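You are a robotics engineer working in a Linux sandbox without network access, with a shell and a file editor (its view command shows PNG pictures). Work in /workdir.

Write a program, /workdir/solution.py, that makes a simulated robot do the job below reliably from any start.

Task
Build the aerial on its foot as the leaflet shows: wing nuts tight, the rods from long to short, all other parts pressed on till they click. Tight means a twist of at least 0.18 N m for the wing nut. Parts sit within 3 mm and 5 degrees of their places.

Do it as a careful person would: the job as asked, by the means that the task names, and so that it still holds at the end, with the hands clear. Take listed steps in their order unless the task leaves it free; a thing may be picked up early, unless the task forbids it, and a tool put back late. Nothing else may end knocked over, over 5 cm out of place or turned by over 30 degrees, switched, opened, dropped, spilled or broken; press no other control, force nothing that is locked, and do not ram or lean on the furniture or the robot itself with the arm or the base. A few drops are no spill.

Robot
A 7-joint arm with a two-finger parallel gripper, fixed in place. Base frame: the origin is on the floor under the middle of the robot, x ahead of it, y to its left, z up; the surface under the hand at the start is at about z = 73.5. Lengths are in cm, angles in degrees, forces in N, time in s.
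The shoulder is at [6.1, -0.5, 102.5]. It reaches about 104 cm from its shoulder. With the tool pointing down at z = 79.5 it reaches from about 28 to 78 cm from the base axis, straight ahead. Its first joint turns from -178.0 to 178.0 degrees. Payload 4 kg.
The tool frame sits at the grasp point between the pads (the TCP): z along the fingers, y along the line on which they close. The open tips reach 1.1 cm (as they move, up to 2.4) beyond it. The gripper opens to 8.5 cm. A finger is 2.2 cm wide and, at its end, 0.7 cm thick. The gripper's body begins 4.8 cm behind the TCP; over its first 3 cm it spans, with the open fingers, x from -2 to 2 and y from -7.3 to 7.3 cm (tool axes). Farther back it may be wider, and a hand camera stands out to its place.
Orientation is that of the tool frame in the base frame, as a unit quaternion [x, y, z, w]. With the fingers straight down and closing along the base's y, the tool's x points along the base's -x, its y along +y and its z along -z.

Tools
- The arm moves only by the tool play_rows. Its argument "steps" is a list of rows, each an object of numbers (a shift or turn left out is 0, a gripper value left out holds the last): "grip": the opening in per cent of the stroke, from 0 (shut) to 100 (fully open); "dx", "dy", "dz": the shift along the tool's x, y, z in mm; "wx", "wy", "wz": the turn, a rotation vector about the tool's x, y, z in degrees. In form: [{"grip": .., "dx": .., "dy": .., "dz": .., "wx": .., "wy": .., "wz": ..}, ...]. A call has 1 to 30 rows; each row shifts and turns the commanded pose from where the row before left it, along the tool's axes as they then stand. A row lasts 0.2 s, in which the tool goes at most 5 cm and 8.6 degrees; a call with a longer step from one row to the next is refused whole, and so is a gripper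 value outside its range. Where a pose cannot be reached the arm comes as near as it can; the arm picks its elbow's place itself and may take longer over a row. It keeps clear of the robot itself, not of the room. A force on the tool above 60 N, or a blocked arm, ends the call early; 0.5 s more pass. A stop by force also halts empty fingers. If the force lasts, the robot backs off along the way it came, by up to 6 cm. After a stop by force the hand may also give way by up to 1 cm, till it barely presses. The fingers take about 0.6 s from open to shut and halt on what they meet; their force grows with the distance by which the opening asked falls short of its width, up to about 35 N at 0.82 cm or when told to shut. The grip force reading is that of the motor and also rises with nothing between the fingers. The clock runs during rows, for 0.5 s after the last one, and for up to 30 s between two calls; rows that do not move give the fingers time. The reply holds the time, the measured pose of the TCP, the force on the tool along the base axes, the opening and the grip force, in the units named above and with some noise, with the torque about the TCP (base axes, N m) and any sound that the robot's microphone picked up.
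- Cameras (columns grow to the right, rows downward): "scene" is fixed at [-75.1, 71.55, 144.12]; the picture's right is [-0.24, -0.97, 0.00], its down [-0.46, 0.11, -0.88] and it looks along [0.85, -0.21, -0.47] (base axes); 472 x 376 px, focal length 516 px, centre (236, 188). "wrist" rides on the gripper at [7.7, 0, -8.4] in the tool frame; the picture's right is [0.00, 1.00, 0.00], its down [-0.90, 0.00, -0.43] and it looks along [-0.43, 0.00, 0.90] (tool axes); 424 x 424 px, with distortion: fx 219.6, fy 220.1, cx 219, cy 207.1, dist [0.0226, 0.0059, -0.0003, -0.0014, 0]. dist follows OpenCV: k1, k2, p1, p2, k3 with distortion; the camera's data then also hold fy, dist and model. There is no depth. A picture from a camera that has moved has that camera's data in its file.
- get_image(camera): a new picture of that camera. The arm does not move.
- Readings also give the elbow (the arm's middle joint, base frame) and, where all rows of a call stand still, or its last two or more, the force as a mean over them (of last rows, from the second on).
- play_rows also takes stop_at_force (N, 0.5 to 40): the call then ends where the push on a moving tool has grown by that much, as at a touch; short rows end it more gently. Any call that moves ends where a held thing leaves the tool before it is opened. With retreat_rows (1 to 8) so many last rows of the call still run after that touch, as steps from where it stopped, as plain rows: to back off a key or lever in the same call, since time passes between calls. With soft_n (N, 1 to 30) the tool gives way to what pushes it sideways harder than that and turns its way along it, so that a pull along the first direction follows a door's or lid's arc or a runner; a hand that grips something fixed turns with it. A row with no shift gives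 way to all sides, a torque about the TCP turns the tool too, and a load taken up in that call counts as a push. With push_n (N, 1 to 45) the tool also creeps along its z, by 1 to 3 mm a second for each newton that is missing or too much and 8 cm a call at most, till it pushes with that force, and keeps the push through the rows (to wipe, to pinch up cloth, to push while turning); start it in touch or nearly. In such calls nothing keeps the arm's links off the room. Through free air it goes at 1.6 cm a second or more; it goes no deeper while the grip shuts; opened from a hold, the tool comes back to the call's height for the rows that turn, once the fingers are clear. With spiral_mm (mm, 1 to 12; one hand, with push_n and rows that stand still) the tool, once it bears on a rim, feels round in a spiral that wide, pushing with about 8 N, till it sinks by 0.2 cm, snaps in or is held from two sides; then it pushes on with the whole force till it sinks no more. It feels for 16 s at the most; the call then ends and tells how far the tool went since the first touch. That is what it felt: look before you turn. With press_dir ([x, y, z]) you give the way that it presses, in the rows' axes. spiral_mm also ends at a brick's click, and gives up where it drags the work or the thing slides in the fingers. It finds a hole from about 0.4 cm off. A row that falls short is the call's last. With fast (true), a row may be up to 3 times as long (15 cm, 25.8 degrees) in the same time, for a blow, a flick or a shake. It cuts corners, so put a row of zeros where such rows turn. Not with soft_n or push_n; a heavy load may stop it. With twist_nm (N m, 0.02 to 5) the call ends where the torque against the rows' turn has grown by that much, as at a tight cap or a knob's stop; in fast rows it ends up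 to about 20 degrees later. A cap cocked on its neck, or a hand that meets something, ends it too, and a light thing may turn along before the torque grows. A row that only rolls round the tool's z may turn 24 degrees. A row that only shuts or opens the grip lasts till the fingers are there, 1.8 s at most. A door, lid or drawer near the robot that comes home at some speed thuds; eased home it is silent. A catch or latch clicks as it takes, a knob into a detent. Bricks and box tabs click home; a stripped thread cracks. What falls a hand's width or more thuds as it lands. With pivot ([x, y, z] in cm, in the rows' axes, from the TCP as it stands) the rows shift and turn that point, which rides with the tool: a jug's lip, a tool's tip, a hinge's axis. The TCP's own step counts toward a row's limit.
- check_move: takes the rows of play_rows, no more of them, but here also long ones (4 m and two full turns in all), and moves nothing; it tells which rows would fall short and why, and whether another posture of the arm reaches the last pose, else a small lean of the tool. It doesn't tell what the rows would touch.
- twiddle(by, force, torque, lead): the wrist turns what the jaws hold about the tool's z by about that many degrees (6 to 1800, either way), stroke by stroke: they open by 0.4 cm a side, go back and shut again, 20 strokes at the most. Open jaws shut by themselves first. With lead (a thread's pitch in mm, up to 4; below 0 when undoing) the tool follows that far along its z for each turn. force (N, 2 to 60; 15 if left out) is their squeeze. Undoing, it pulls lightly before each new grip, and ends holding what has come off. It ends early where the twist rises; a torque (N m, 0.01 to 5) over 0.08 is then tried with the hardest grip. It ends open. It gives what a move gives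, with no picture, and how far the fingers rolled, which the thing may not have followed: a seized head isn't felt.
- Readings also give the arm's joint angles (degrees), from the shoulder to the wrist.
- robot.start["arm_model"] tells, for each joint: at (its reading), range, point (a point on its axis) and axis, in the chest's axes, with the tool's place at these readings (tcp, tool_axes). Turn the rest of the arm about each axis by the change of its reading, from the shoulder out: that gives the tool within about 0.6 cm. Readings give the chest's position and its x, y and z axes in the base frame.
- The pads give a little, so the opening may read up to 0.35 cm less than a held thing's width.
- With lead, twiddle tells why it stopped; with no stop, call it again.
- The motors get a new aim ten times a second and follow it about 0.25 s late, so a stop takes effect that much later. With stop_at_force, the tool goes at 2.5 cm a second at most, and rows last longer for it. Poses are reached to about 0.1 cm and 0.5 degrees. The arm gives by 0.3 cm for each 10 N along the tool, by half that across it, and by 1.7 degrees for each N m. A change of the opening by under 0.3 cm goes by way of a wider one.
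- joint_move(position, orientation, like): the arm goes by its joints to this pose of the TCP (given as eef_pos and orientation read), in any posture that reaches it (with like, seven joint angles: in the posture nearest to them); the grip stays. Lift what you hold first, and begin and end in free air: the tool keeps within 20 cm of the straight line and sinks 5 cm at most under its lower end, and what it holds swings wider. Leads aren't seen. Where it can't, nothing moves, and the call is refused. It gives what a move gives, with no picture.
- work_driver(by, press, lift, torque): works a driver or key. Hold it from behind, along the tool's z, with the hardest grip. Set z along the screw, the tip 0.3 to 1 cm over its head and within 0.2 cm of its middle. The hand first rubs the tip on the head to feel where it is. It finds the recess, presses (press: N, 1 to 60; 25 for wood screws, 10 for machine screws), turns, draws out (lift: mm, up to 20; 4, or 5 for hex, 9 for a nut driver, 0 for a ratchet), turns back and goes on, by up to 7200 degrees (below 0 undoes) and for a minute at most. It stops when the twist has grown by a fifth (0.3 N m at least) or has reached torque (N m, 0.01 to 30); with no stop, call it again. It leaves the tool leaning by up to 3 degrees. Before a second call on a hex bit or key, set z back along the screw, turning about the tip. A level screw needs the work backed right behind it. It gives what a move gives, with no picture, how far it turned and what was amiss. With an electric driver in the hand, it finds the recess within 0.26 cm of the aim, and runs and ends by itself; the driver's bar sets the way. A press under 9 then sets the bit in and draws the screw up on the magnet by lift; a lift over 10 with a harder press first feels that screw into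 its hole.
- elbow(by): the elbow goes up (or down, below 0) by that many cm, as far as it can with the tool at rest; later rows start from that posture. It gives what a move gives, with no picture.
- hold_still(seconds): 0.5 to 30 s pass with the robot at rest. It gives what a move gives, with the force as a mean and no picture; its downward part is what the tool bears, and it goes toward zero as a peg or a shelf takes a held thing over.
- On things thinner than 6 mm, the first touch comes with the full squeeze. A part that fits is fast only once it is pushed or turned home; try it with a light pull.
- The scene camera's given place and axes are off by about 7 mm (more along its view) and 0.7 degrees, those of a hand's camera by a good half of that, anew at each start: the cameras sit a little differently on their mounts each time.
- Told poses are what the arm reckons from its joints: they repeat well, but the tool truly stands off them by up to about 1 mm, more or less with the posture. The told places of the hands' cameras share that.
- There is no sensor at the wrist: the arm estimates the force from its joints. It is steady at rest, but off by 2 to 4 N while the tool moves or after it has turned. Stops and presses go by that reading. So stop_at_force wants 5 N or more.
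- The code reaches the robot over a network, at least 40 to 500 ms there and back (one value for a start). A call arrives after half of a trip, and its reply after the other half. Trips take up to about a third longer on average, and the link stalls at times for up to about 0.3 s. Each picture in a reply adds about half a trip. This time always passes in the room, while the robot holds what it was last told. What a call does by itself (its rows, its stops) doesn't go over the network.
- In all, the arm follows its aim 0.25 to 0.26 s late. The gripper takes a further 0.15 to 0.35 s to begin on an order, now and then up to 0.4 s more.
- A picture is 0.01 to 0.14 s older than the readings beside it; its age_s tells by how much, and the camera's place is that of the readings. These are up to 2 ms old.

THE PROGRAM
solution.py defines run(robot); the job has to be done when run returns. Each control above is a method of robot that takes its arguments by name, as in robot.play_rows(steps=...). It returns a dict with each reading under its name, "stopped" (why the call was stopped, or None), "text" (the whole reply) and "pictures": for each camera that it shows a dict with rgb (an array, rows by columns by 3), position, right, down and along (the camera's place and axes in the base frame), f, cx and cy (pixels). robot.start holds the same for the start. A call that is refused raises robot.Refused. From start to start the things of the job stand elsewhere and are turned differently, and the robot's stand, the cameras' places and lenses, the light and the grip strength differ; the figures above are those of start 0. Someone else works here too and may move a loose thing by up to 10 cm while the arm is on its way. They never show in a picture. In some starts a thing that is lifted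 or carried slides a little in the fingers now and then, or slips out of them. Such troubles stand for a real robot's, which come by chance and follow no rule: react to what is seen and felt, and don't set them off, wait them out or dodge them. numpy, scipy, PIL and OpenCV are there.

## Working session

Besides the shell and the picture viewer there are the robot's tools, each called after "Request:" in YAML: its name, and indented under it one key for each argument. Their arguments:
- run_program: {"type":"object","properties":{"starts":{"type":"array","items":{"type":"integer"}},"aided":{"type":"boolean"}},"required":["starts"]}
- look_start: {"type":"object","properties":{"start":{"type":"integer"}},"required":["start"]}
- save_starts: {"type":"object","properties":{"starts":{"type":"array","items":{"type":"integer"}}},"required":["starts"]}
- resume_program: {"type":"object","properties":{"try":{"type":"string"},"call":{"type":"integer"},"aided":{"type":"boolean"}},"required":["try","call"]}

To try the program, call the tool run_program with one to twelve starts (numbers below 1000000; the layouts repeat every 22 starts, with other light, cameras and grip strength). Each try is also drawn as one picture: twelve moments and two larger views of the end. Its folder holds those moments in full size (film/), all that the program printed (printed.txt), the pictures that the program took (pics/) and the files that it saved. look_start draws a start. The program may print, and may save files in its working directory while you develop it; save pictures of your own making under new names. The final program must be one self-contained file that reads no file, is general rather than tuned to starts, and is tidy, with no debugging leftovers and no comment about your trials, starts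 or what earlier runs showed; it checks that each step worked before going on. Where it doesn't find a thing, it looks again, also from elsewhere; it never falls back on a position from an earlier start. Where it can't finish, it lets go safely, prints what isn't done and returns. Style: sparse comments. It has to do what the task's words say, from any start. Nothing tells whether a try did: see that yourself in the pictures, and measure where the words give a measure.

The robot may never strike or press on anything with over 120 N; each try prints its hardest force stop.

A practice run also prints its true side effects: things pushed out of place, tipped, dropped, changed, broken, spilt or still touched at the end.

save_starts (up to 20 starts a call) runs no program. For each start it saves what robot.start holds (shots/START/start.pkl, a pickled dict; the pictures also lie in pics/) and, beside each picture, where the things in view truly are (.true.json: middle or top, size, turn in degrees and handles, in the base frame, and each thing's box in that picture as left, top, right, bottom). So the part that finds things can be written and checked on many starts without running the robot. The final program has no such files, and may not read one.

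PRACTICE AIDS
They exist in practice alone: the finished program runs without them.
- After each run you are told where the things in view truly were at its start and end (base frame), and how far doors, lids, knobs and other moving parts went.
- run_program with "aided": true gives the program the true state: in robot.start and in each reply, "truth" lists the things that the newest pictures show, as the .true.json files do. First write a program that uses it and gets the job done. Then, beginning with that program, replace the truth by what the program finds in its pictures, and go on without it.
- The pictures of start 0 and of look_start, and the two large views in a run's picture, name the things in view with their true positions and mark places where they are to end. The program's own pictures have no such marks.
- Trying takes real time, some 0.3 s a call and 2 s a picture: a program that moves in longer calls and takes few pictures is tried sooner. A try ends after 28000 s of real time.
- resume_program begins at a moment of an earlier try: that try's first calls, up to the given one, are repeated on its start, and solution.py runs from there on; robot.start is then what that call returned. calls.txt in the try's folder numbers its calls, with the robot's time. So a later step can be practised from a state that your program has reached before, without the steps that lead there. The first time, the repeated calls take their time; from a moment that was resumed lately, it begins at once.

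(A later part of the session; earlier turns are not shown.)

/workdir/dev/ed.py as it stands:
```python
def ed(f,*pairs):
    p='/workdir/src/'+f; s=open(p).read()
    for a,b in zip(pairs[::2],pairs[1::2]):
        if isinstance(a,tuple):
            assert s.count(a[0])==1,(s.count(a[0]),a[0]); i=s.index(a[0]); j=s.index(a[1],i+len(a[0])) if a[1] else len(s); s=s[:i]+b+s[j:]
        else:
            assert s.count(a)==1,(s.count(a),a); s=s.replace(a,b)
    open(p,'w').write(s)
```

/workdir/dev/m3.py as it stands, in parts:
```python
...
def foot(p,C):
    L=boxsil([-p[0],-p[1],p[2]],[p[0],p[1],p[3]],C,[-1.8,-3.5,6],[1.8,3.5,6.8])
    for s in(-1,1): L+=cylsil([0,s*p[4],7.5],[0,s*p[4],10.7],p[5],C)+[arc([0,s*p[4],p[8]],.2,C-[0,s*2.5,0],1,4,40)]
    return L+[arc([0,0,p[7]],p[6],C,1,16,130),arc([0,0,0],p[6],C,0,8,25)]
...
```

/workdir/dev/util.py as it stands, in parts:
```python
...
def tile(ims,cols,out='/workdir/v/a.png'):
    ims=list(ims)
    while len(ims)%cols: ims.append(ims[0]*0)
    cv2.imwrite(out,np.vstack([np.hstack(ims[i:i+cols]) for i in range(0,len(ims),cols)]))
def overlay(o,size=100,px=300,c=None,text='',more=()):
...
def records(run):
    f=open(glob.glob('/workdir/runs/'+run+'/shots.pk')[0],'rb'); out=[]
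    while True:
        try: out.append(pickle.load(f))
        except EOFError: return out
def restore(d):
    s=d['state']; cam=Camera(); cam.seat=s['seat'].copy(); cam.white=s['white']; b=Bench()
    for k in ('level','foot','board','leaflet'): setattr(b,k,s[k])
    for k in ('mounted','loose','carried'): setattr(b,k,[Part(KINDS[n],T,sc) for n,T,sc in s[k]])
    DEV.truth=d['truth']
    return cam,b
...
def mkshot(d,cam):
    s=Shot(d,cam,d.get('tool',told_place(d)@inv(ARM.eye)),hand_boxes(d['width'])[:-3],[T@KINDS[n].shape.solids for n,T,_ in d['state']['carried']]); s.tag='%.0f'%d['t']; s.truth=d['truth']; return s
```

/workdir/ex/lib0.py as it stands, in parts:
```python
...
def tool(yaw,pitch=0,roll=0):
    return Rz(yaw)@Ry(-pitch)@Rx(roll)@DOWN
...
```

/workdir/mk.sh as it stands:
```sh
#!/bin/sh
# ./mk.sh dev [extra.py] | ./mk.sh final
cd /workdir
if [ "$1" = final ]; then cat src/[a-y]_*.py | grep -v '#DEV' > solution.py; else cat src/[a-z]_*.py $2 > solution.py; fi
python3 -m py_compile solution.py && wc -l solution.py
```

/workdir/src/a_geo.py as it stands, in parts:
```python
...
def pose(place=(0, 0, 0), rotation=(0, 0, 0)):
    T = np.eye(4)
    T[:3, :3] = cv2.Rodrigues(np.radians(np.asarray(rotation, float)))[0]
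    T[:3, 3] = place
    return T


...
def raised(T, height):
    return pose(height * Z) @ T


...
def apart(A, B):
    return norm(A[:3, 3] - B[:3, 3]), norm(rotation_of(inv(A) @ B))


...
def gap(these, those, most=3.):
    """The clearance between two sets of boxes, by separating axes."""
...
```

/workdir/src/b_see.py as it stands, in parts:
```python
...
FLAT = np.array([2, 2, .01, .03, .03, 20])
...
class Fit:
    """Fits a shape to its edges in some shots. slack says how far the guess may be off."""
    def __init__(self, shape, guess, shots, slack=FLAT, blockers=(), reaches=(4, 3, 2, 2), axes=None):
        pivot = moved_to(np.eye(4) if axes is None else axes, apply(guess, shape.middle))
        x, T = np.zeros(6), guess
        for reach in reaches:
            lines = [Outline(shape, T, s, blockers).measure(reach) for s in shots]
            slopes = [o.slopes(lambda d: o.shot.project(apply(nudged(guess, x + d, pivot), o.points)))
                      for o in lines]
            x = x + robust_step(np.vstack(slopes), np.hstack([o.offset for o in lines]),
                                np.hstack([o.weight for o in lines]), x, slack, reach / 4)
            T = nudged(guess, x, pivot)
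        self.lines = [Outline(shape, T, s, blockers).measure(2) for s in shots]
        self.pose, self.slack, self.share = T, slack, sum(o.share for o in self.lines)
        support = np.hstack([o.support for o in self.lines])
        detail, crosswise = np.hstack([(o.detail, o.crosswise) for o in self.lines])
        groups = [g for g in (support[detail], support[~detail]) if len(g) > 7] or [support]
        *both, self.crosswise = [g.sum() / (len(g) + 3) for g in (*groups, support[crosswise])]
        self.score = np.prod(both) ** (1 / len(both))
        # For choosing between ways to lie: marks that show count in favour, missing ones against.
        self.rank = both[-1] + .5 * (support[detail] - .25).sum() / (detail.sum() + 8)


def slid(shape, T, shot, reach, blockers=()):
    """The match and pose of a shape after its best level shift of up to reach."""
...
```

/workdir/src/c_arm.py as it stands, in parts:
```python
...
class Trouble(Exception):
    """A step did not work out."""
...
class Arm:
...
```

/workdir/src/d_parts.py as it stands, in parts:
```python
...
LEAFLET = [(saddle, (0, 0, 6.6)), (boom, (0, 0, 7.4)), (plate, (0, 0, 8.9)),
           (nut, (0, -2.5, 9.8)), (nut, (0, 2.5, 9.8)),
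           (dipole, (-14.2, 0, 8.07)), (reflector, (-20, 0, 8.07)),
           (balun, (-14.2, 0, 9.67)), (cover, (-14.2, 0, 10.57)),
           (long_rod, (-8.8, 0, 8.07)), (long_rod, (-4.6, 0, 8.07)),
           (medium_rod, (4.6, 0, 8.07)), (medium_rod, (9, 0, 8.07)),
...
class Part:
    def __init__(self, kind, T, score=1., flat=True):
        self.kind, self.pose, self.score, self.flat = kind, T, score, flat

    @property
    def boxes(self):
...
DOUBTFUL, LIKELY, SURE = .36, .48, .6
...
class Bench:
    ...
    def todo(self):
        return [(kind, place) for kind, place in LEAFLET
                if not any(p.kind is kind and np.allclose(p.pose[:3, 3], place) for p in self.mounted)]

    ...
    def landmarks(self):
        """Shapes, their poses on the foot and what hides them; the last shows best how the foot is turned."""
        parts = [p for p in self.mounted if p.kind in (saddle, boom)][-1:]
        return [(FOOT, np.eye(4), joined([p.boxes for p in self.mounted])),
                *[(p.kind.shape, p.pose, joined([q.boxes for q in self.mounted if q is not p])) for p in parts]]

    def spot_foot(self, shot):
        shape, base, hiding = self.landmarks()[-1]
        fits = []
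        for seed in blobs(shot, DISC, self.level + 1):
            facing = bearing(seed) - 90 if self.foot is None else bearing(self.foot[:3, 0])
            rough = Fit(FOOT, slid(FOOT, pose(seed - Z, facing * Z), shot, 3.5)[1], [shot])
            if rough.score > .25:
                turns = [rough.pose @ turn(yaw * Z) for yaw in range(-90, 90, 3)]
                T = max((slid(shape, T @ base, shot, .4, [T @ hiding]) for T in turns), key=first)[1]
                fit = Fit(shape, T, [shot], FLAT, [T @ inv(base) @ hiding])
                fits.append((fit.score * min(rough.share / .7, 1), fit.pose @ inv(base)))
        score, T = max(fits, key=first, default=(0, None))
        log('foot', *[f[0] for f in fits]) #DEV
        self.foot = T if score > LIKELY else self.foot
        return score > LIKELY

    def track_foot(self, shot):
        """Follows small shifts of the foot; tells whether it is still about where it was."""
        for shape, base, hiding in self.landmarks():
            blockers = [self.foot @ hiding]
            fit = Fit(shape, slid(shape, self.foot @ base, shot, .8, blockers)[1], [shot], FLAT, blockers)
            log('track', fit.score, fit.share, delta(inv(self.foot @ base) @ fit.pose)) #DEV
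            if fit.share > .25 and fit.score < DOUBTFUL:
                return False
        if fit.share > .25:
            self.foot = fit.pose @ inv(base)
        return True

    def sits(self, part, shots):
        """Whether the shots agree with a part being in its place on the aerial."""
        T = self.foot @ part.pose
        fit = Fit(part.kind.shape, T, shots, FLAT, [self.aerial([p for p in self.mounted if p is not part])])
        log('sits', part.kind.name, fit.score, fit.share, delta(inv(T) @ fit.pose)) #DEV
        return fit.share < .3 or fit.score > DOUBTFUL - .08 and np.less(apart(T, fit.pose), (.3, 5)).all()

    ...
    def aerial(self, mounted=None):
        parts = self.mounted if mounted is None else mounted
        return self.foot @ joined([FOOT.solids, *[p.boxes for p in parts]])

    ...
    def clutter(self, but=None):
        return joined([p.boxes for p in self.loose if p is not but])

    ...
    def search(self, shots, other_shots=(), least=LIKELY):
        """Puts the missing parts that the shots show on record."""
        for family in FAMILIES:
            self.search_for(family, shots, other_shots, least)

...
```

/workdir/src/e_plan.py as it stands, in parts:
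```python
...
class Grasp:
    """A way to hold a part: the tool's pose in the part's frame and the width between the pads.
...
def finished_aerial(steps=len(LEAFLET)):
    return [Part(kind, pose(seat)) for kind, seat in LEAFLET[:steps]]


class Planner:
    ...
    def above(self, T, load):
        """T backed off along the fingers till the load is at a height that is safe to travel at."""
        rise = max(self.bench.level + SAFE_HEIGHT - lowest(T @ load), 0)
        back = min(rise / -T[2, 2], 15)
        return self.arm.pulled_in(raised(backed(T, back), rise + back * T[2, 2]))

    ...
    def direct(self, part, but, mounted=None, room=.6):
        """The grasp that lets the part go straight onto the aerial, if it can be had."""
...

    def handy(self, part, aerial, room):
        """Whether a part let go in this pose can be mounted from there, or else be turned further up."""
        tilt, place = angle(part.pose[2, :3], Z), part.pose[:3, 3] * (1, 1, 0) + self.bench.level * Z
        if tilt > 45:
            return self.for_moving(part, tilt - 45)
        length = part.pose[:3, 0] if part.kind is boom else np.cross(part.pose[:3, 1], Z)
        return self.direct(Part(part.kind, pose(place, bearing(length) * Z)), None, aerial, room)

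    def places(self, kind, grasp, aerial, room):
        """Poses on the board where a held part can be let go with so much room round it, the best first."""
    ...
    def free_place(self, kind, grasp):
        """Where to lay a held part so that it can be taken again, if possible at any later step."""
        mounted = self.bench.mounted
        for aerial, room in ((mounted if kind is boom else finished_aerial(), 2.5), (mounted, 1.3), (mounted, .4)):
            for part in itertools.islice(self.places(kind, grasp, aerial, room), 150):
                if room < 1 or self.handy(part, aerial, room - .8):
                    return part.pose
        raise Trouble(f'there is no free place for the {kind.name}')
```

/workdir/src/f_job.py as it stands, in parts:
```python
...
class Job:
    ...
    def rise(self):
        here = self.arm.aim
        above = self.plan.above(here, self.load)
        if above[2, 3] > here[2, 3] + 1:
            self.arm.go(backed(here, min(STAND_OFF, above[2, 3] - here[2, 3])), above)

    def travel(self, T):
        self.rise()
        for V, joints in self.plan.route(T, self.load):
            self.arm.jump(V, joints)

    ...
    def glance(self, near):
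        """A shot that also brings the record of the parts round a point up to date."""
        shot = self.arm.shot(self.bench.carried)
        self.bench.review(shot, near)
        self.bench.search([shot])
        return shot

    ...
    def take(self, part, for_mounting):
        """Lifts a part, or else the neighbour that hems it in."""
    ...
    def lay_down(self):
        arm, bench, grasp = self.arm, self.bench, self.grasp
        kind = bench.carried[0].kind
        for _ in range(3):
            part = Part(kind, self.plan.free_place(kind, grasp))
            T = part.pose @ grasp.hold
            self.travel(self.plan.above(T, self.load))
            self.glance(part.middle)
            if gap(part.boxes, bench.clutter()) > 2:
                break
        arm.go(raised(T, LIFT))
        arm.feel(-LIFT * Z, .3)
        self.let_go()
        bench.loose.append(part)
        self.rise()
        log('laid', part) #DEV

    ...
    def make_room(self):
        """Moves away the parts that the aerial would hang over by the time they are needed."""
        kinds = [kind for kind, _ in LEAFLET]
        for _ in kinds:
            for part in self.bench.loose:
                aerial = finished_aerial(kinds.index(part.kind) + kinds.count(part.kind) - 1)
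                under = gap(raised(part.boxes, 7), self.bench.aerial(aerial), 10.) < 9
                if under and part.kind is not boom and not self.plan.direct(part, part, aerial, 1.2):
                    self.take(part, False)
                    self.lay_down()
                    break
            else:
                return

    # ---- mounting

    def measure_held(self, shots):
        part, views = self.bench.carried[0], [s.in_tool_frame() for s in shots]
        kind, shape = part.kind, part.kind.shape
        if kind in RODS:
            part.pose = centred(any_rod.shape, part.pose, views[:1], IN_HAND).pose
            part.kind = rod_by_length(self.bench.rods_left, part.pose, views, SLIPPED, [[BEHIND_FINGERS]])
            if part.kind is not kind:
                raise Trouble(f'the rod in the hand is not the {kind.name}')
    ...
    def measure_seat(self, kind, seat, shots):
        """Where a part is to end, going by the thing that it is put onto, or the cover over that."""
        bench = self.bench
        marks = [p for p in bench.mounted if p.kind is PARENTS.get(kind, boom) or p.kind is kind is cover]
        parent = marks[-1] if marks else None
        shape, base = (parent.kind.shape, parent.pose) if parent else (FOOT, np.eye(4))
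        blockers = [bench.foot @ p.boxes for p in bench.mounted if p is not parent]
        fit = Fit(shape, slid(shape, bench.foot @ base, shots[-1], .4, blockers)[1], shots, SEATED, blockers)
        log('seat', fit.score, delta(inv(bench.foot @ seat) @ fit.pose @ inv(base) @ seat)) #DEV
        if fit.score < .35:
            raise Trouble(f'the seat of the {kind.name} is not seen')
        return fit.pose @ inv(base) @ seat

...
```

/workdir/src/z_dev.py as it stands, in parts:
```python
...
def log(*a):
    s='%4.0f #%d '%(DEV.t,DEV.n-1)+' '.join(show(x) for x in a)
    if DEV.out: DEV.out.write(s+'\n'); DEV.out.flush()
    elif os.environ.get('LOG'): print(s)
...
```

```bash
cd /workdir && awk '$1>=940 && $1<=1075' runs/026_start41/log.txt | cut -c1-170; echo; awk '$1>=715 && $1<=775' runs/026_start37/log.txt | cut -c1-170; echo; awk '$1>=725 && $1<=815' runs/026_start43/log.txt | cut -c1-170
```

```text
 940 #94 sits long rod 0.71 1.00 [-.01 -.02 .00 -.00 -.00 -.24]
 940 #94 MOUNTED <long r 1.00 (29.2,47.1) t0 e0.07,-0.02,-0.04 y-1>
 945 #95 confirm <medium 1.00 (41.1,13.9) t0 e-0.02,-0.10,-0.03 y0> <medium 0.66 (41.0,13.9) t0 e-0.06,-0.08,-0.02 y-0>
 949 #96 confirm <medium 0.66 (41.0,13.9) t0 e-0.06,-0.08,-0.02 y-0> <medium 0.68 (41.1,13.9) t0 e0.02,-0.07,-0.01 y-0>
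 949 #96 take <medium 0.68 (41.1,13.9) t0 e0.02,-0.07,-0.01 y-0> mount 1.80 4.20 0.00 [20 28 -2.20 117 1.30 35 52]
 961 #97 track 0.63 0.39 [.10 -.07 -.00 -.00 .00 -.02]
 961 #97 track 0.77 0.50 [-.01 .00 -.00 -.00 .00 .02]
 964 #98 held 0.55 0.51 [.00 .06 -.01 .00 -.00 -.19] [.04 .07 -.01 -.00 -.81 -.17]
 964 #98 seat 0.81 [-.01 .01 .00 .00 -.00 -.00]
 970 #98 down 0.04 [-0.5, -2.0, -0.3] 1
 972 #99 sits medium rod 0.64 1.00 [-.02 -.00 .00 .00 .00 .06]
 972 #99 MOUNTED <medium 1.00 (35.6,40.5) t0 e0.10,0.01,-0.04 y0>
 976 #100 confirm <medium 0.74 (71.5,18.5) t0 e0.05,-0.05,-0.02 y0> <medium 0.78 (71.5,18.4) t0 e0.03,-0.06,-0.02 y0>
 980 #101 confirm <medium 0.78 (71.5,18.4) t0 e0.03,-0.06,-0.02 y0> <medium 0.79 (71.5,18.4) t0 e0.02,-0.06,-0.02 y0>
 980 #101 take <medium 0.79 (71.5,18.4) t0 e0.02,-0.06,-0.02 y0> mount 1.80 4.20 0.00 [16 64 .80 42 -.70 75 20]
 991 #102 track 0.14 0.34 [.09 -.08 -.00 -.00 -.00 1.30]
 993 #103 foot 0.05 0.77
 996 #104 track 0.27 0.37 [.10 -.13 -.00 -.00 -.00 .68]
 998 #105 foot 0.03 0.77
1001 #106 track 0.15 0.38 [.12 -.10 -.00 -.00 .00 -.04]
1003 #107 foot 0.03 0.76
1003 #107 TROUBLE the foot does not stay put
1015 #108 laid <medium 1.00 (39.5,19.3) t0 e-1.63,5.28,-0.03 y-15>
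1016 #109 confirm <medium 1.00 (39.5,19.3) t0 e0.07,-0.02,-0.03 y0> <medium 0.63 (39.4,19.3) t0 e0.03,0.01,-0.02 y-0>
1020 #110 confirm <medium 0.63 (39.4,19.3) t0 e0.03,0.01,-0.02 y-0> <medium 0.72 (39.5,19.3) t0 e0.07,0.01,-0.02 y-0>
1020 #110 take <medium 0.72 (39.5,19.3) t0 e0.07,0.01,-0.02 y-0> mount 1.80 4.20 0.00 [28 29 -2.30 116 1.90 36 28]
1030 #111 track 0.31 0.37 [.10 -.10 .00 -.00 -.00 1.64]
1032 #112 foot 0.04 0.77
1035 #113 track 0.15 0.36 [.10 -.18 .00 -.00 -.00 .85]
1037 #114 foot 0.14 0.76
1040 #115 track 0.30 0.38 [.10 -.13 -.00 -.00 .00 -.50]
1042 #116 foot 0.05 0.76
1042 #116 TROUBLE the foot does not stay put
1054 #117 laid <medium 1.00 (39.5,19.3) t0 e0.07,-0.02,-0.03 y0>
1056 #118 confirm <medium 1.00 (39.5,19.3) t0 e0.07,-0.02,-0.03 y0> <medium 0.64 (39.4,19.3) t0 e-0.01,-0.02,-0.02 y-0>
1059 #119 confirm <medium 0.64 (39.4,19.3) t0 e-0.01,-0.02,-0.02 y-0> <medium 0.70 (39.5,19.3) t0 e0.07,-0.03,-0.02 y-0>
1059 #119 take <medium 0.70 (39.5,19.3) t0 e0.07,-0.03,-0.02 y-0> mount 1.80 4.20 0.00 [28 29 -2.10 116 1.90 36 28]
1070 #120 track 0.30 0.37 [.10 -.18 .00 .00 -.00 1.59]
1072 #121 foot 0.07 0.04 0.77
1074 #122 track 0.32 0.37 [.10 -.13 -.00 -.00 -.00 1.56]

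 715 #73 sits balun 0.82 0.83 [.03 -.00 .00 .00 .00 -.51]
 715 #73 MOUNTED <balun 1.00 (43.5,39.4) t0 e-0.01,-0.17,-0.08 y-0>
 719 #74 confirm <cover 1.00 (27.6,41.8) t0 e0.07,-0.10,-0.03 y0> <cover 0.77 (27.6,41.8) t0 e0.14,-0.06,0.01 y-0>
 723 #75 confirm <cover 0.77 (27.6,41.8) t0 e0.14,-0.06,0.01 y-0> <cover 0.81 (27.5,41.8) t0 e0.04,-0.08,0.01 y-0>
 723 #75 take <cover 0.81 (27.5,41.8) t0 e0.04,-0.08,0.01 y-0> mount 3.60 6.00 0.00 [63 37 1.00 99 -1.00 43 74]
 734 #76 track 0.55 0.39 [-.02 -.01 -.00 -.00 .00 .54]
 734 #76 track 0.71 0.32 [-.01 -.00 .00 -.00 .00 -.03]
 736 #77 held 0.84 0.85 [-.01 .04 -.02 -.00 -.00 -.10] [.00 .03 .07 .00 -1.73 -.10]
 736 #77 seat 0.44 [-.05 -.01 .02 -.00 -.00 -.23]
 741 #77 half 0.38 [2.3, 2.0, -0.2]
 744 #77 down 0.03 [-1.3, 0.8, -0.3] 1
 745 #77 HEARD pop
 746 #78 sits cover 0.90 1.00 [-.03 -.08 -.00 -.00 -.00 -.53]
 746 #78 MOUNTED <cover 1.00 (43.5,39.4) t0 e-0.01,-0.06,-0.03 y1>
 751 #80 track 0.84 0.42 [-.03 .03 -.00 -.00 .00 -.66]
 751 #80 track 0.81 0.66 [-.09 .03 -.00 -.00 .00 .05]
 751 #80 sits dipole 0.46 1.09 [.02 .05 -.00 .00 .00 -.00]
 751 #80 sits reflector 0.65 0.95 [.04 -.01 .00 .00 .00 -.75]
 751 #80 sits balun 0.00 0.00 [.00 .00 .00 .00 -.00 .00]
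 751 #80 sits cover 0.80 1.80 [-.01 .01 .00 -.00 -.00 -.57]
 753 #81 track 0.51 0.35 [.10 -.05 -.00 -.00 -.00 -2.16]
 753 #81 track 0.76 0.29 [.10 -.03 .00 -.00 -.00 -.01]
 753 #81 seat 0.89 [-.02 -.07 -.01 -.00 -.00 -.51]
 759 #81 pressed cover 0.18 [0.5, 3.3, 1.8] 0
 763 #82 confirm <long r 0.65 (18.5,43.3) t0 e-0.09,-0.12,-0.04 y-0> <long r 0.64 (18.5,43.3) t0 e-0.08,-0.15,-0.04 y-0>
 766 #83 confirm <long r 0.64 (18.5,43.3) t0 e-0.08,-0.15,-0.04 y-0> <long r 0.68 (18.5,43.2) t0 e-0.06,-0.17,-0.04 y-0>
 766 #83 take <long r 0.68 (18.5,43.2) t0 e-0.06,-0.17,-0.04 y-0> mount 1.80 4.20 0.00 [72 35 -2.30 103 2.00 43 29]
 775 #84 track 0.73 0.35 [-.03 .01 -.00 -.00 -.00 -.46]
 775 #84 track 0.73 0.35 [-.01 .02 .00 -.00 .00 -.03]

 729 #72 down -0.05 [1.4, -0.6, 4.0] 1
 732 #73 sits balun 0.82 0.83 [.04 .01 .00 -.00 -.00 .10]
 732 #73 MOUNTED <balun 1.00 (40.2,36.2) t0 e0.07,-0.11,-0.00 y-1>
 737 #74 confirm <cover 0.82 (25.9,20.3) t0 e-0.06,-0.06,0.07 y-0> <cover 0.76 (26.0,20.3) t0 e-0.02,-0.13,0.07 y-1>
 740 #75 confirm <cover 0.76 (26.0,20.3) t0 e-0.02,-0.13,0.07 y-1> <cover 0.82 (26.0,20.3) t0 e0.01,-0.07,0.07 y-1>
 740 #75 take <cover 0.82 (26.0,20.3) t0 e0.01,-0.07,0.07 y-1> mount 3.60 6.00 0.00 [44 21 -1.60 134 1.50 24 78]
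 752 #76 track 0.67 0.33 [.09 .03 -.00 .00 -.00 -1.07]
 752 #76 track 0.80 0.29 [-.01 -.01 .00 -.00 -.00 -.03]
 755 #77 held 0.86 0.87 [.05 .04 -.07 -.00 -.00 -.29] [.04 .03 .01 -.00 -1.14 -.04]
 755 #77 seat 0.50 [-.03 -.01 .02 -.00 -.00 -.05]
 758 #77 HEARD pop
 758 #77 half 0.33 [1.6, -0.2, -1.2]
 758 #77 TROUBLE a part has come loose under the cover
 770 #78 laid <cover 1.00 (29.8,47.7) t0 e0.06,-0.03,-14.42 y-0>
 777 #80 track 0.59 0.46 [.07 .06 -.00 -.00 .00 -.78]
 777 #80 track 0.83 0.66 [-.07 .01 -.00 .00 .00 .01]
 777 #80 sits dipole 0.60 1.44 [-.02 -.00 .00 .00 .00 -.07]
 777 #80 sits reflector 0.57 0.93 [.02 -.01 .00 -.00 .00 -.44]
 777 #80 sits balun 0.66 1.40 [-.01 -.03 -.00 .00 -.00 .53]
 780 #81 track 0.75 0.33 [.21 .02 .00 -.00 -.00 -1.34]
 780 #81 track 0.79 0.29 [.07 -.03 .00 -.00 .00 -.02]
 780 #81 seat 0.58 [.03 .00 .01 -.00 .00 .02]
 786 #81 pressed balun 0.04 [0.9, 0.1, 0.4] 0
 791 #82 confirm <cover 1.00 (29.8,47.7) t0 e0.06,-0.03,0.08 y-0> <cover 0.71 (29.7,47.8) t0 e0.03,0.05,0.07 y-0>
 794 #83 confirm <cover 0.71 (29.7,47.8) t0 e0.03,0.05,0.07 y-0> <cover 0.79 (29.7,47.7) t0 e-0.02,-0.02,0.07 y-0>
 794 #83 take <cover 0.79 (29.7,47.7) t0 e-0.02,-0.02,0.07 y-0> mount 3.60 6.00 0.00 [64 43 .70 86 -.40 50 -63]
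 805 #84 track 0.75 0.31 [.11 .07 -.00 .00 -.00 .31]
 805 #84 track 0.80 0.29 [.00 .01 .00 -.00 -.00 -.08]
 807 #85 held 0.89 0.88 [.07 .03 .01 -.00 -.00 -.12] [.10 .03 .05 -.00 -1.42 -.06]
 807 #85 seat 0.47 [-.03 -.01 .01 -.00 -.00 .02]
 811 #85 half 0.43 [-2.5, -0.1, -0.2]
 814 #85 down -0.02 [1.8, -0.6, 0.2] 1
```

```bash
cd /workdir && grep -E "take|laid|MOUNTED" runs/026_start28/log.txt | cut -c1-120 | head -60
```

```text
  99 #16 take <saddle 0.78 (31.6,47.9) t0 e-0.00,-0.03,0.04 y-0> mount 3.60 6.00 0.00 [61 45 -1.70 84 1.60 52 -18]
 127 #19 MOUNTED <saddle 1.00 (42.9,40.1) t0 e-0.06,0.02,0.04 y0>
 141 #22 take <cover 0.85 (37.7,57.3) t0 e0.06,-0.05,0.04 y0> move 3.60 6.00 0.00 [61 59 -.70 52 .70 70 63]
 162 #23 laid <cover 1.00 (55.3,10.5) t0 e0.08,-0.12,-14.47 y0>
 175 #26 take <balun 0.88 (32.4,67.5) t0 e-0.01,-0.03,-0.01 y0> move 1.90 4.30 10.00 [65 62 -1.30 45 -5.70 65 41]
 194 #27 laid <balun 1.00 (26.3,62.0) t0 e-6.06,-5.53,-0.01 y15>
 208 #30 take <medium 0.69 (56.9,21.9) t0 e0.03,-0.04,-0.02 y-0> move 1.80 3.40 0.00 [23 45 -.70 80 .50 55 22]
 236 #33 laid <medium 1.00 (52.2,24.9) t0 e-4.72,2.97,-0.02 y-15>
 249 #36 take <long r 0.69 (63.7,23.6) t0 e0.03,-0.04,-0.01 y-0> move 1.80 4.20 0.00 [22 54 -1.40 61 1.30 65 22]
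 268 #37 laid <long r 1.00 (64.8,23.5) t0 e1.12,-0.08,-0.01 y-15>
 282 #40 take <medium 0.68 (52.2,24.9) t0 e-0.00,-0.02,-0.02 y0> move 1.80 4.20 0.00 [28 42 -.80 87 .60 51 1.70]
 309 #43 laid <medium 1.00 (52.2,24.9) t0 e-0.02,-0.03,-0.02 y0>
 322 #46 take <medium 0.70 (52.1,24.9) t0 e0.05,-0.03,-0.02 y-0> move 1.80 4.20 0.00 [28 42 -.60 87 .40 51 1.70]
 349 #49 laid <medium 1.00 (52.2,24.9) t0 e0.08,-0.03,-0.02 y0>
 363 #52 take <medium 0.73 (52.2,24.9) t0 e0.01,-0.01,-0.02 y0> move 1.80 4.20 0.00 [28 42 -.50 87 .30 51 2.10]
 390 #55 laid <medium 1.00 (52.2,24.9) t0 e-0.02,-0.03,-0.02 y0>
 404 #58 take <medium 0.71 (52.2,24.8) t0 e-0.00,-0.05,-0.02 y-0> move 1.80 4.20 0.00 [28 42 -.40 87 .30 51 1.60]
 432 #61 laid <medium 1.00 (52.2,24.9) t0 e-0.02,-0.03,-0.02 y0>
 446 #64 take <medium 0.70 (52.2,24.8) t0 e-0.02,-0.06,-0.01 y-0> move 1.80 4.20 0.00 [28 42 -.50 87 .40 51 1.50]
 474 #67 laid <medium 1.00 (52.2,24.9) t0 e-0.02,-0.03,-0.02 y0>
 488 #70 take <medium 0.68 (52.2,24.9) t0 e-0.00,-0.04,-0.02 y-0> move 1.80 4.20 0.00 [28 42 -.40 87 .30 51 2.00]
 515 #73 laid <medium 1.00 (52.2,24.9) t0 e-0.02,-0.03,-0.02 y0>
 530 #76 take <medium 0.69 (52.2,24.9) t0 e0.07,-0.02,-0.02 y0> move 1.80 4.20 0.00 [28 42 -.40 87 .30 51 1.90]
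 557 #79 laid <medium 1.00 (52.2,24.9) t0 e0.08,-0.03,-0.02 y0>
 571 #82 take <medium 0.69 (52.2,24.9) t0 e-0.01,-0.04,-0.02 y-0> move 1.80 4.20 0.00 [28 42 -.20 87 .10 51 1.50]
 599 #85 laid <medium 1.00 (52.2,24.9) t0 e-0.02,-0.03,-0.02 y0>
 613 #88 take <medium 0.72 (52.2,24.8) t0 e-0.00,0.05,-0.02 y-0> move 1.80 4.20 0.00 [28 42 -.30 87 .10 51 1.90]
 640 #91 laid <medium 1.00 (52.2,24.9) t0 e-0.02,0.07,-0.02 y0>
 654 #94 take <medium 0.71 (52.2,24.9) t0 e0.00,-0.02,-0.01 y0> move 1.80 4.20 0.00 [28 42 -.30 87 .10 51 2.20]
 680 #97 laid <medium 1.00 (52.2,24.9) t0 e-0.02,-0.03,-0.02 y0>
 694 #100 take <medium 0.66 (52.2,24.9) t0 e-0.01,-0.04,-0.02 y-0> move 1.80 4.20 0.00 [28 42 -.60 87 .40 51 1.90]
 721 #103 laid <medium 1.00 (52.2,24.9) t0 e-0.02,-0.03,-0.02 y0>
 731 #105 take <boom 0.89 (33.0,30.3) t0 e0.09,-0.04,0.04 y-0> mount 1.50 3.90 0.01 [50 31 1.40 112 -1.50 36 -93]
 759 #108 MOUNTED <boom 1.00 (42.2,40.9) t0 e0.03,-0.08,0.04 y0>
 766 #110 take <clamp  0.78 (52.5,48.8) t0 e0.02,0.06,0.04 y-0> mount 2.20 4.60 0.00 [46 62 .70 44 -.70 74 -71]
 795 #113 MOUNTED <clamp  1.00 (43.0,40.1) t0 e-0.01,-0.05,0.04 y0>
 805 #115 take <wing n 0.78 (20.8,48.7) t0 e0.01,-0.03,-0.01 y0> mount 2.95 5.35 0.00 [73 41 .70 91 -.70 48 -78]
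 946 #117 MOUNTED <wing n 1.00 (41.3,38.4) t0 e0.05,0.00,-1.61 y0 T1>
 960 #119 take <wing n 0.77 (61.8,40.7) t0 e0.01,-0.06,-0.01 y0> mount 2.95 5.35 0.00 [36 66 -1.60 36 1.60 78 60]
1100 #121 MOUNTED <wing n 1.00 (44.7,41.9) t0 e-0.05,0.01,-1.61 y0>
1213 #125 take <dipole 0.68 (12.8,57.1) t0 e-0.01,-0.02,0.04 y0> mount 3.60 6.00 0.00 [82 48 -1.10 75 1.00 58 -39]
1237 #128 MOUNTED <dipole 1.00 (33.0,50.2) t0 e0.06,-0.06,0.02 y-0>
1251 #131 take <reflec 0.55 (10.6,73.0) t0 e0.04,0.02,-0.01 y0> move 1.80 4.20 10.00 [88 62 -1.10 46 5.70 63 -26]
1272 #132 laid <reflec 1.00 (17.2,59.8) t0 e1.20,2.12,-14.51 y0>
1279 #134 take <reflec 0.68 (17.3,59.9) t0 e0.06,-0.02,-0.01 y-1> mount 1.80 4.20 0.00 [79 52 -1.20 66 1.00 62 -20]
1302 #137 MOUNTED <reflec 1.00 (28.9,54.4) t0 e0.10,-0.03,-0.03 y-0>
1312 #139 take <balun 0.89 (26.4,62.0) t0 e0.06,-0.02,-0.01 y0> mount 1.90 4.30 0.00 [72 58 .30 52 -.10 70 48]
1337 #142 MOUNTED <balun 1.00 (33.0,50.2) t0 e0.09,-0.06,-0.03 y-0>
1346 #144 take <cover 0.87 (55.3,10.6) t0 e0.05,0.00,0.04 y-0> mount 3.60 6.00 0.00 [13 41 1.60 92 -1.70 47 -71]
1372 #147 MOUNTED <cover 1.00 (33.0,50.2) t0 e0.07,-0.05,-0.08 y-0>
1381 #149 take <long r 0.74 (67.1,11.7) t0 e0.03,-0.02,-0.01 y-0> mount 1.80 2.90 0.00 [11 54 -.20 62 .20 64 34]
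1405 #152 MOUNTED <long r 1.00 (36.8,46.4) t0 e-0.02,0.01,-0.03 y-0>
1413 #154 take <long r 0.73 (64.8,23.5) t0 e0.01,0.04,-0.01 y0> mount 1.80 4.20 0.00 [22 55 .20 58 .00 66 8.70]
1437 #157 MOUNTED <long r 1.00 (39.8,43.4) t0 e0.08,-0.07,-0.03 y-0>
1454 #160 take <medium 0.56 (52.2,24.9) t0 e-0.02,-0.01,-0.01 y-1> move 0.70 2.30 27.00 [6.80 46 -3.80 89 -26 58 38]
1473 #161 laid <medium 1.00 (51.8,14.0) t0 e-0.41,-10.92,-0.02 y0>
1480 #163 take <medium 0.71 (51.8,14.0) t0 e0.05,-0.00,-0.02 y0> mount 1.80 4.20 0.00 [18 37 .70 97 -.40 46 14]
1506 #166 MOUNTED <medium 1.00 (46.2,36.9) t0 e0.04,0.04,-0.03 y-0>
1514 #168 take <medium 0.76 (68.8,18.5) t0 e0.01,-0.02,-0.01 y-0> mount 1.80 4.20 0.00 [16 58 -1.30 51 1.20 70 28]
1541 #171 MOUNTED <medium 1.00 (49.3,33.8) t0 e0.03,0.05,-0.04 y-0>
```

```bash
cd /workdir && cat > dev/v2.py <<'E'
exec(open('/workdir/dev/util.py').read())
R=records('026_start41'); ims=[]
for n in (97,102,111):
    cam,b=restore(R[n]); s=mkshot(R[n],cam)
    shape,base,hid=b.landmarks()[0]
    f=Fit(shape,slid(shape,b.foot@base,s,.8,[b.foot@hid])[1],[s],FLAT,[b.foot@hid]); print(f.score,f.share,[(o.detail.sum(),o.support[o.detail].mean(),(~o.detail).sum(),o.support[~o.detail].mean()) for o in f.lines])
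    ims.append(overlay(f.lines[0],424,500))
tile(ims,3)
E
python3 dev/v2.py
```

```text
0.6251588121711316 0.3879781420765027 [(np.int64(13), np.float64(0.6256030940740439), np.int64(58), np.float64(0.8086494555480774))]
0.1381467420773661 0.33707865168539325 [(np.int64(8), np.float64(0.037327972842833075), np.int64(52), np.float64(0.7435478690356588))]
0.3122282241311039 0.3651685393258427 [(np.int64(11), np.float64(0.18546757979352746), np.int64(54), np.float64(0.7061431643645055))]
```

View /workdir/v/a.png

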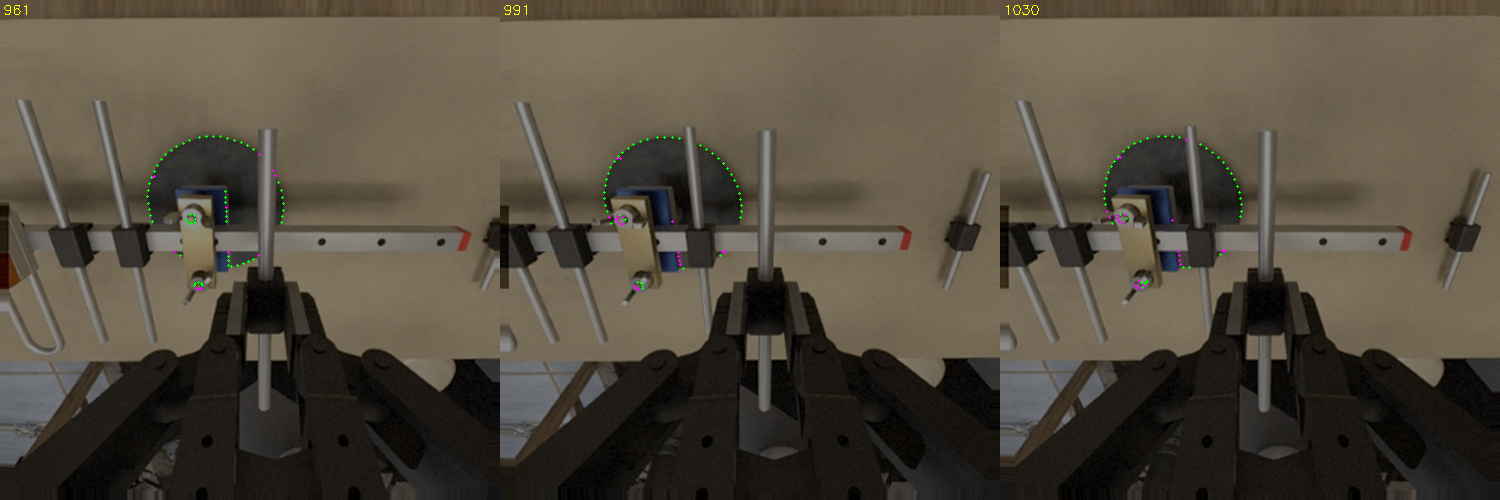

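```bash
cd /workdir && cat > dev/mg.py <<'E'
import sys,glob,re,collections,numpy as np
D=collections.defaultdict(list)
for r in sys.argv[1:]:
  for d in sorted(glob.glob('/workdir/runs/%s_*'%r)):
    kind='?'
    for l in open(d+'/log.txt'):
        w=l.split()
        if len(w)<4: continue
        tag=d.split('/')[-1].replace('_start','/')+w[1]
        if w[2]=='take': kind=w[3][1:]; D['take',kind].append((float(re.search(r' (\d\.\d\d) \(',l)[1]),tag))
        if w[2] in('held','seat'): D[w[2],kind].append((float(w[3]),tag))
        if w[2]=='sits':
            m=re.search(r' (\d\.\d\d) (\d\.\d\d) ',l)
            if float(m[2])>=.3: D['sits',w[3][:6]].append((float(m[1]),tag))
        if w[2]=='cal': D['cal',''].append((sorted(map(float,w[3:]))[1],tag))
        if w[2]=='board': D['board',''].append((float(w[3]),tag))
        if w[2]=='foot': D['foot',''].append((max(map(float,w[3:])),tag))
last=None
for k in sorted(D):
    v=sorted(D[k]); print('\n'+k[0]+':' if k[0]!=last else '',k[1],'%.2f/%.2f'%(v[0][0],v[len(v)//2][0]),'(%s)'%v[0][1] if v[0][0]<.47 else '',end=';'); last=k[0]
E
python3 dev/mg.py 022 026
```

```text
board:  0.61/0.81 ;
cal:  0.73/0.83 ;
foot:  0.01/0.76 (022/9#76);
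held: balun 0.76/0.80 ; boom 0.68/0.77 ; clamp 0.62/0.73 ; cover 0.56/0.87 ; dipole 0.54/0.61 ; long 0.52/0.62 ; medium 0.52/0.60 ; reflec 0.47/0.60 ; saddle 0.80/0.84 ; short 0.62/0.64 ; wing 0.24/0.68 (026/32#61);
seat: balun 0.49/0.59 ; boom 0.57/0.61 ; clamp 0.65/0.73 ; cover 0.33/0.52 (022/7#95); dipole 0.74/0.85 ; long 0.71/0.81 ; medium 0.69/0.79 ; reflec 0.72/0.82 ; saddle 0.78/0.83 ; short 0.65/0.71 ; wing 0.43/0.69 (026/36#52);
sits: balun 0.66/0.83 ; boom 0.79/0.88 ; clamp 0.61/0.68 ; cover 0.80/0.91 ; dipole 0.31/0.62 (022/7#94); long 0.63/0.70 ; medium 0.60/0.66 ; reflec 0.57/0.68 ; saddle 0.65/0.72 ; short 0.59/0.68 ;
take: balun 0.78/0.87 ; boom 0.76/0.86 ; clamp 0.72/0.80 ; cover 0.39/0.82 (022/5#21); dipole 0.40/0.71 (022/4#54); long 0.57/0.72 ; medium 0.51/0.71 ; reflec 0.51/0.61 ; saddle 0.40/0.78 (022/7#16); short 0.55/0.72 ; wing 0.62/0.77 ;
```

```bash
cd /workdir && cat > /tmp/e.py <<'E'
exec(open('/workdir/dev/ed.py').read())
ed('b_see.py',"""        *both, self.crosswise = [g.sum() / (len(g) + 3) for g in (*groups, support[crosswise])]
""","""        *both, self.crosswise, self.overall = [g.sum() / (len(g) + 3) for g in (*groups, support[crosswise], support)]
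""")
E
python3 /tmp/e.py; cat > dev/t7.py <<'E'
exec(open('/workdir/dev/util.py').read())
import collections
D=collections.defaultdict(list)
for run in sys.argv[1:]:
    R=records(run); L=open('/workdir/runs/%s/log.txt'%run).read().split('\n')
    for l in L:
        w=l.split()
        if len(w)>3 and w[2]=='MOUNTED' and 'wing' not in l:
            n=int(w[1][1:]); cam,b=restore(R[n+1]); s=mkshot(R[n],cam); s.in_front=s.tool@s.hand
            b.foot=restore(R[n])[1].foot
            for p in b.mounted+[Part(k,pose(q)) for k,q in b.todo]:
                if p.kind is nut: continue
                T=b.foot@p.pose; f=Fit(p.kind.shape,T,[s],FLAT,[b.aerial([q for q in b.mounted if q is not p])])
                if f.share>=.3 and (p in b.mounted and (p.kind.clicks or p is b.mounted[-1]) or p not in b.mounted and np.less(apart(T,f.pose),(.3,5)).all()): D[p.kind.name,p in b.mounted].append((f.score,f.overall))
for k in sorted(D):
    v=np.array(D[k]); print(k,len(v),(v.min(0) if k[1] else v.max(0)).round(2),np.median(v,0).round(2))
E
timeout 550 python3 dev/t7.py 026_start{28,32,34,36,37,38,40,41,43} 022_start7
```

```text
('balun', False) 31 [0.37 0.49] [0.25 0.34]
('balun', True) 10 [0.82 0.87] [0.83 0.88]
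('boom', False) 8 [0.06 0.07] [0.04 0.04]
('boom', True) 10 [0.84 0.87] [0.88 0.92]
('clamp plate', False) 18 [0.2  0.19] [0.13 0.11]
('clamp plate', True) 10 [0.64 0.72] [0.69 0.79]
('cover', False) 46 [0.45 0.45] [0.33 0.33]
('cover', True) 31 [0.86 0.86] [0.9 0.9]
('dipole', False) 22 [0.13 0.16] [0.05 0.06]
('dipole', True) 64 [0.31 0.46] [0.52 0.54]
('long rod', False) 122 [0.17 0.2 ] [0.09 0.11]
('long rod', True) 69 [0.61 0.65] [0.66 0.7 ]
('medium rod', False) 93 [0.15 0.17] [0.04 0.09]
('medium rod', True) 70 [0.38 0.44] [0.6  0.63]
('reflector', False) 10 [0.11 0.2 ] [0.08 0.17]
('reflector', True) 51 [0.6  0.63] [0.68 0.71]
('saddle', True) 10 [0.67 0.73] [0.73 0.79]
('short rod', False) 67 [0.14 0.24] [0.07 0.13]
('short rod', True) 30 [0.55 0.58] [0.65 0.7 ]
```

```bash
cd /workdir && cat > /tmp/e.py <<'E'
exec(open('/workdir/dev/ed.py').read())
ed('d_parts.py',"""            if fit.share > .25 and fit.score < DOUBTFUL:
                return False""","""            if fit.share > .25 and fit.overall < DOUBTFUL:
                return False""",
"log('track', fit.score,","log('track', fit.overall,",
"log('sits', part.kind.name, fit.score,","log('sits', part.kind.name, fit.overall,",
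"""        return fit.share < .3 or fit.score > DOUBTFUL - .08 and np.less(apart(T, fit.pose), (.3, 5)).all()""",
"""        least = .55 if part.kind in (balun, cover) else .3  # the bare dipole shows some of their edges too
        return fit.share < .3 or fit.overall > least and np.less(apart(T, fit.pose), (.3, 5)).all()""",
"if rough.score > .25:","if rough.overall > .25:",
"""        self.kind, self.pose, self.score, self.flat = kind, T, score, flat
""","""        self.kind, self.pose, self.score, self.flat = kind, T, score, flat
        self.put_aside = False
""")
ed('f_job.py',"log('seat', fit.score,","log('seat', fit.overall,","if fit.score < .35:","if fit.overall < .33:",
"""            self.travel(self.plan.above(T, self.load))
            self.glance(part.middle)
            if gap(part.boxes, bench.clutter()) > 2:
                break
""","""            self.travel(self.plan.above(T, self.load))
            room = gap(part.boxes, bench.clutter(), 2.)
            self.glance(part.middle)
            if gap(part.boxes, bench.clutter(), 2.) >= room:
                break
""",
"""        bench.loose.append(part)
        self.rise()""","""        part.put_aside = True
        bench.loose.append(part)
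        self.rise()""",
("        kinds = [kind for kind, _ in LEAFLET]\n","\n    # ---- mounting"),
'''        for _ in LEAFLET:
            part = next(filter(self.plan.overhung, self.bench.loose), None)
            if not part:
                return
            self.take(part, False)
            self.lay_down()
''',
'''        """Moves away the parts that the aerial would hang over by the time they are needed."""\n''','')
ed('e_plan.py',"""    def handy(self""",'''    def overhung(self, part):
        """Whether the aerial would keep the hand from a part by the time it is needed."""
        kinds = [kind for kind, _ in LEAFLET]
        aerial = finished_aerial(kinds.index(part.kind) + kinds.count(part.kind) - 1)
        under = gap(raised(part.boxes, 7), self.bench.aerial(aerial), 10.) < 9
        return under and part.kind is not boom and not part.put_aside and not self.direct(part, part, aerial, 1.2)

    def handy(self''',
("        mounted = self.bench.mounted\n","        raise Trouble(f'there is no free"),
"""        mounted = self.bench.mounted
        later = mounted if kind is self.bench.todo[0][0] else finished_aerial()
        for aerial, room in ((later, 2.5), (later, 1.3), (mounted, 1.3), (mounted, .4)):
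            for part in itertools.islice(self.places(kind, grasp, aerial, room), 150):
                if room < 1 or self.handy(part, aerial, room - .5):
                    return part.pose
""")
E
python3 /tmp/e.py; cat > dev/p3.py <<'E'
exec(open('/workdir/dev/util.py').read())
import cProfile,pstats
R=records('026_start28'); d=R[31]; cam,b=restore(d); arm=Arm(FakeRobot); pl=Planner(arm,b); g=Grasp(*d['state']['hold']); kind=b.carried[0].kind
for aerial,room in ((finished_aerial(),2.5),(finished_aerial(),1.3)):
    t=time.time(); n=0
    for p in itertools.islice(pl.places(kind,g,aerial,room),1500):
        n+=1
        if pl.handy(p,aerial,room-.5): break
    print(room,n,(inv(b.foot)@p.pose)[:2,3],time.time()-t)
E
python3 dev/p3.py
```

```text
2.5 384 [-14.82    3.714] 4.173369884490967
1.3 8 [22.27  -9.581] 0.14753103256225586
```

```bash
cd /workdir && cat > /tmp/e.py <<'E'
exec(open('/workdir/dev/ed.py').read())
ed('e_plan.py',"mounted if kind is self.bench.todo[0][0] else","mounted if kind is boom else")
E
python3 /tmp/e.py; (cat ex/x7.py; echo "H.kinds=(dipole,balun,cover,*RODS)") > ex/x8.py; ./mk.sh dev ex/x8.py; rm -rf runs/021_* runs/023_* runs/024_*
```

```text
2004 solution.py
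```

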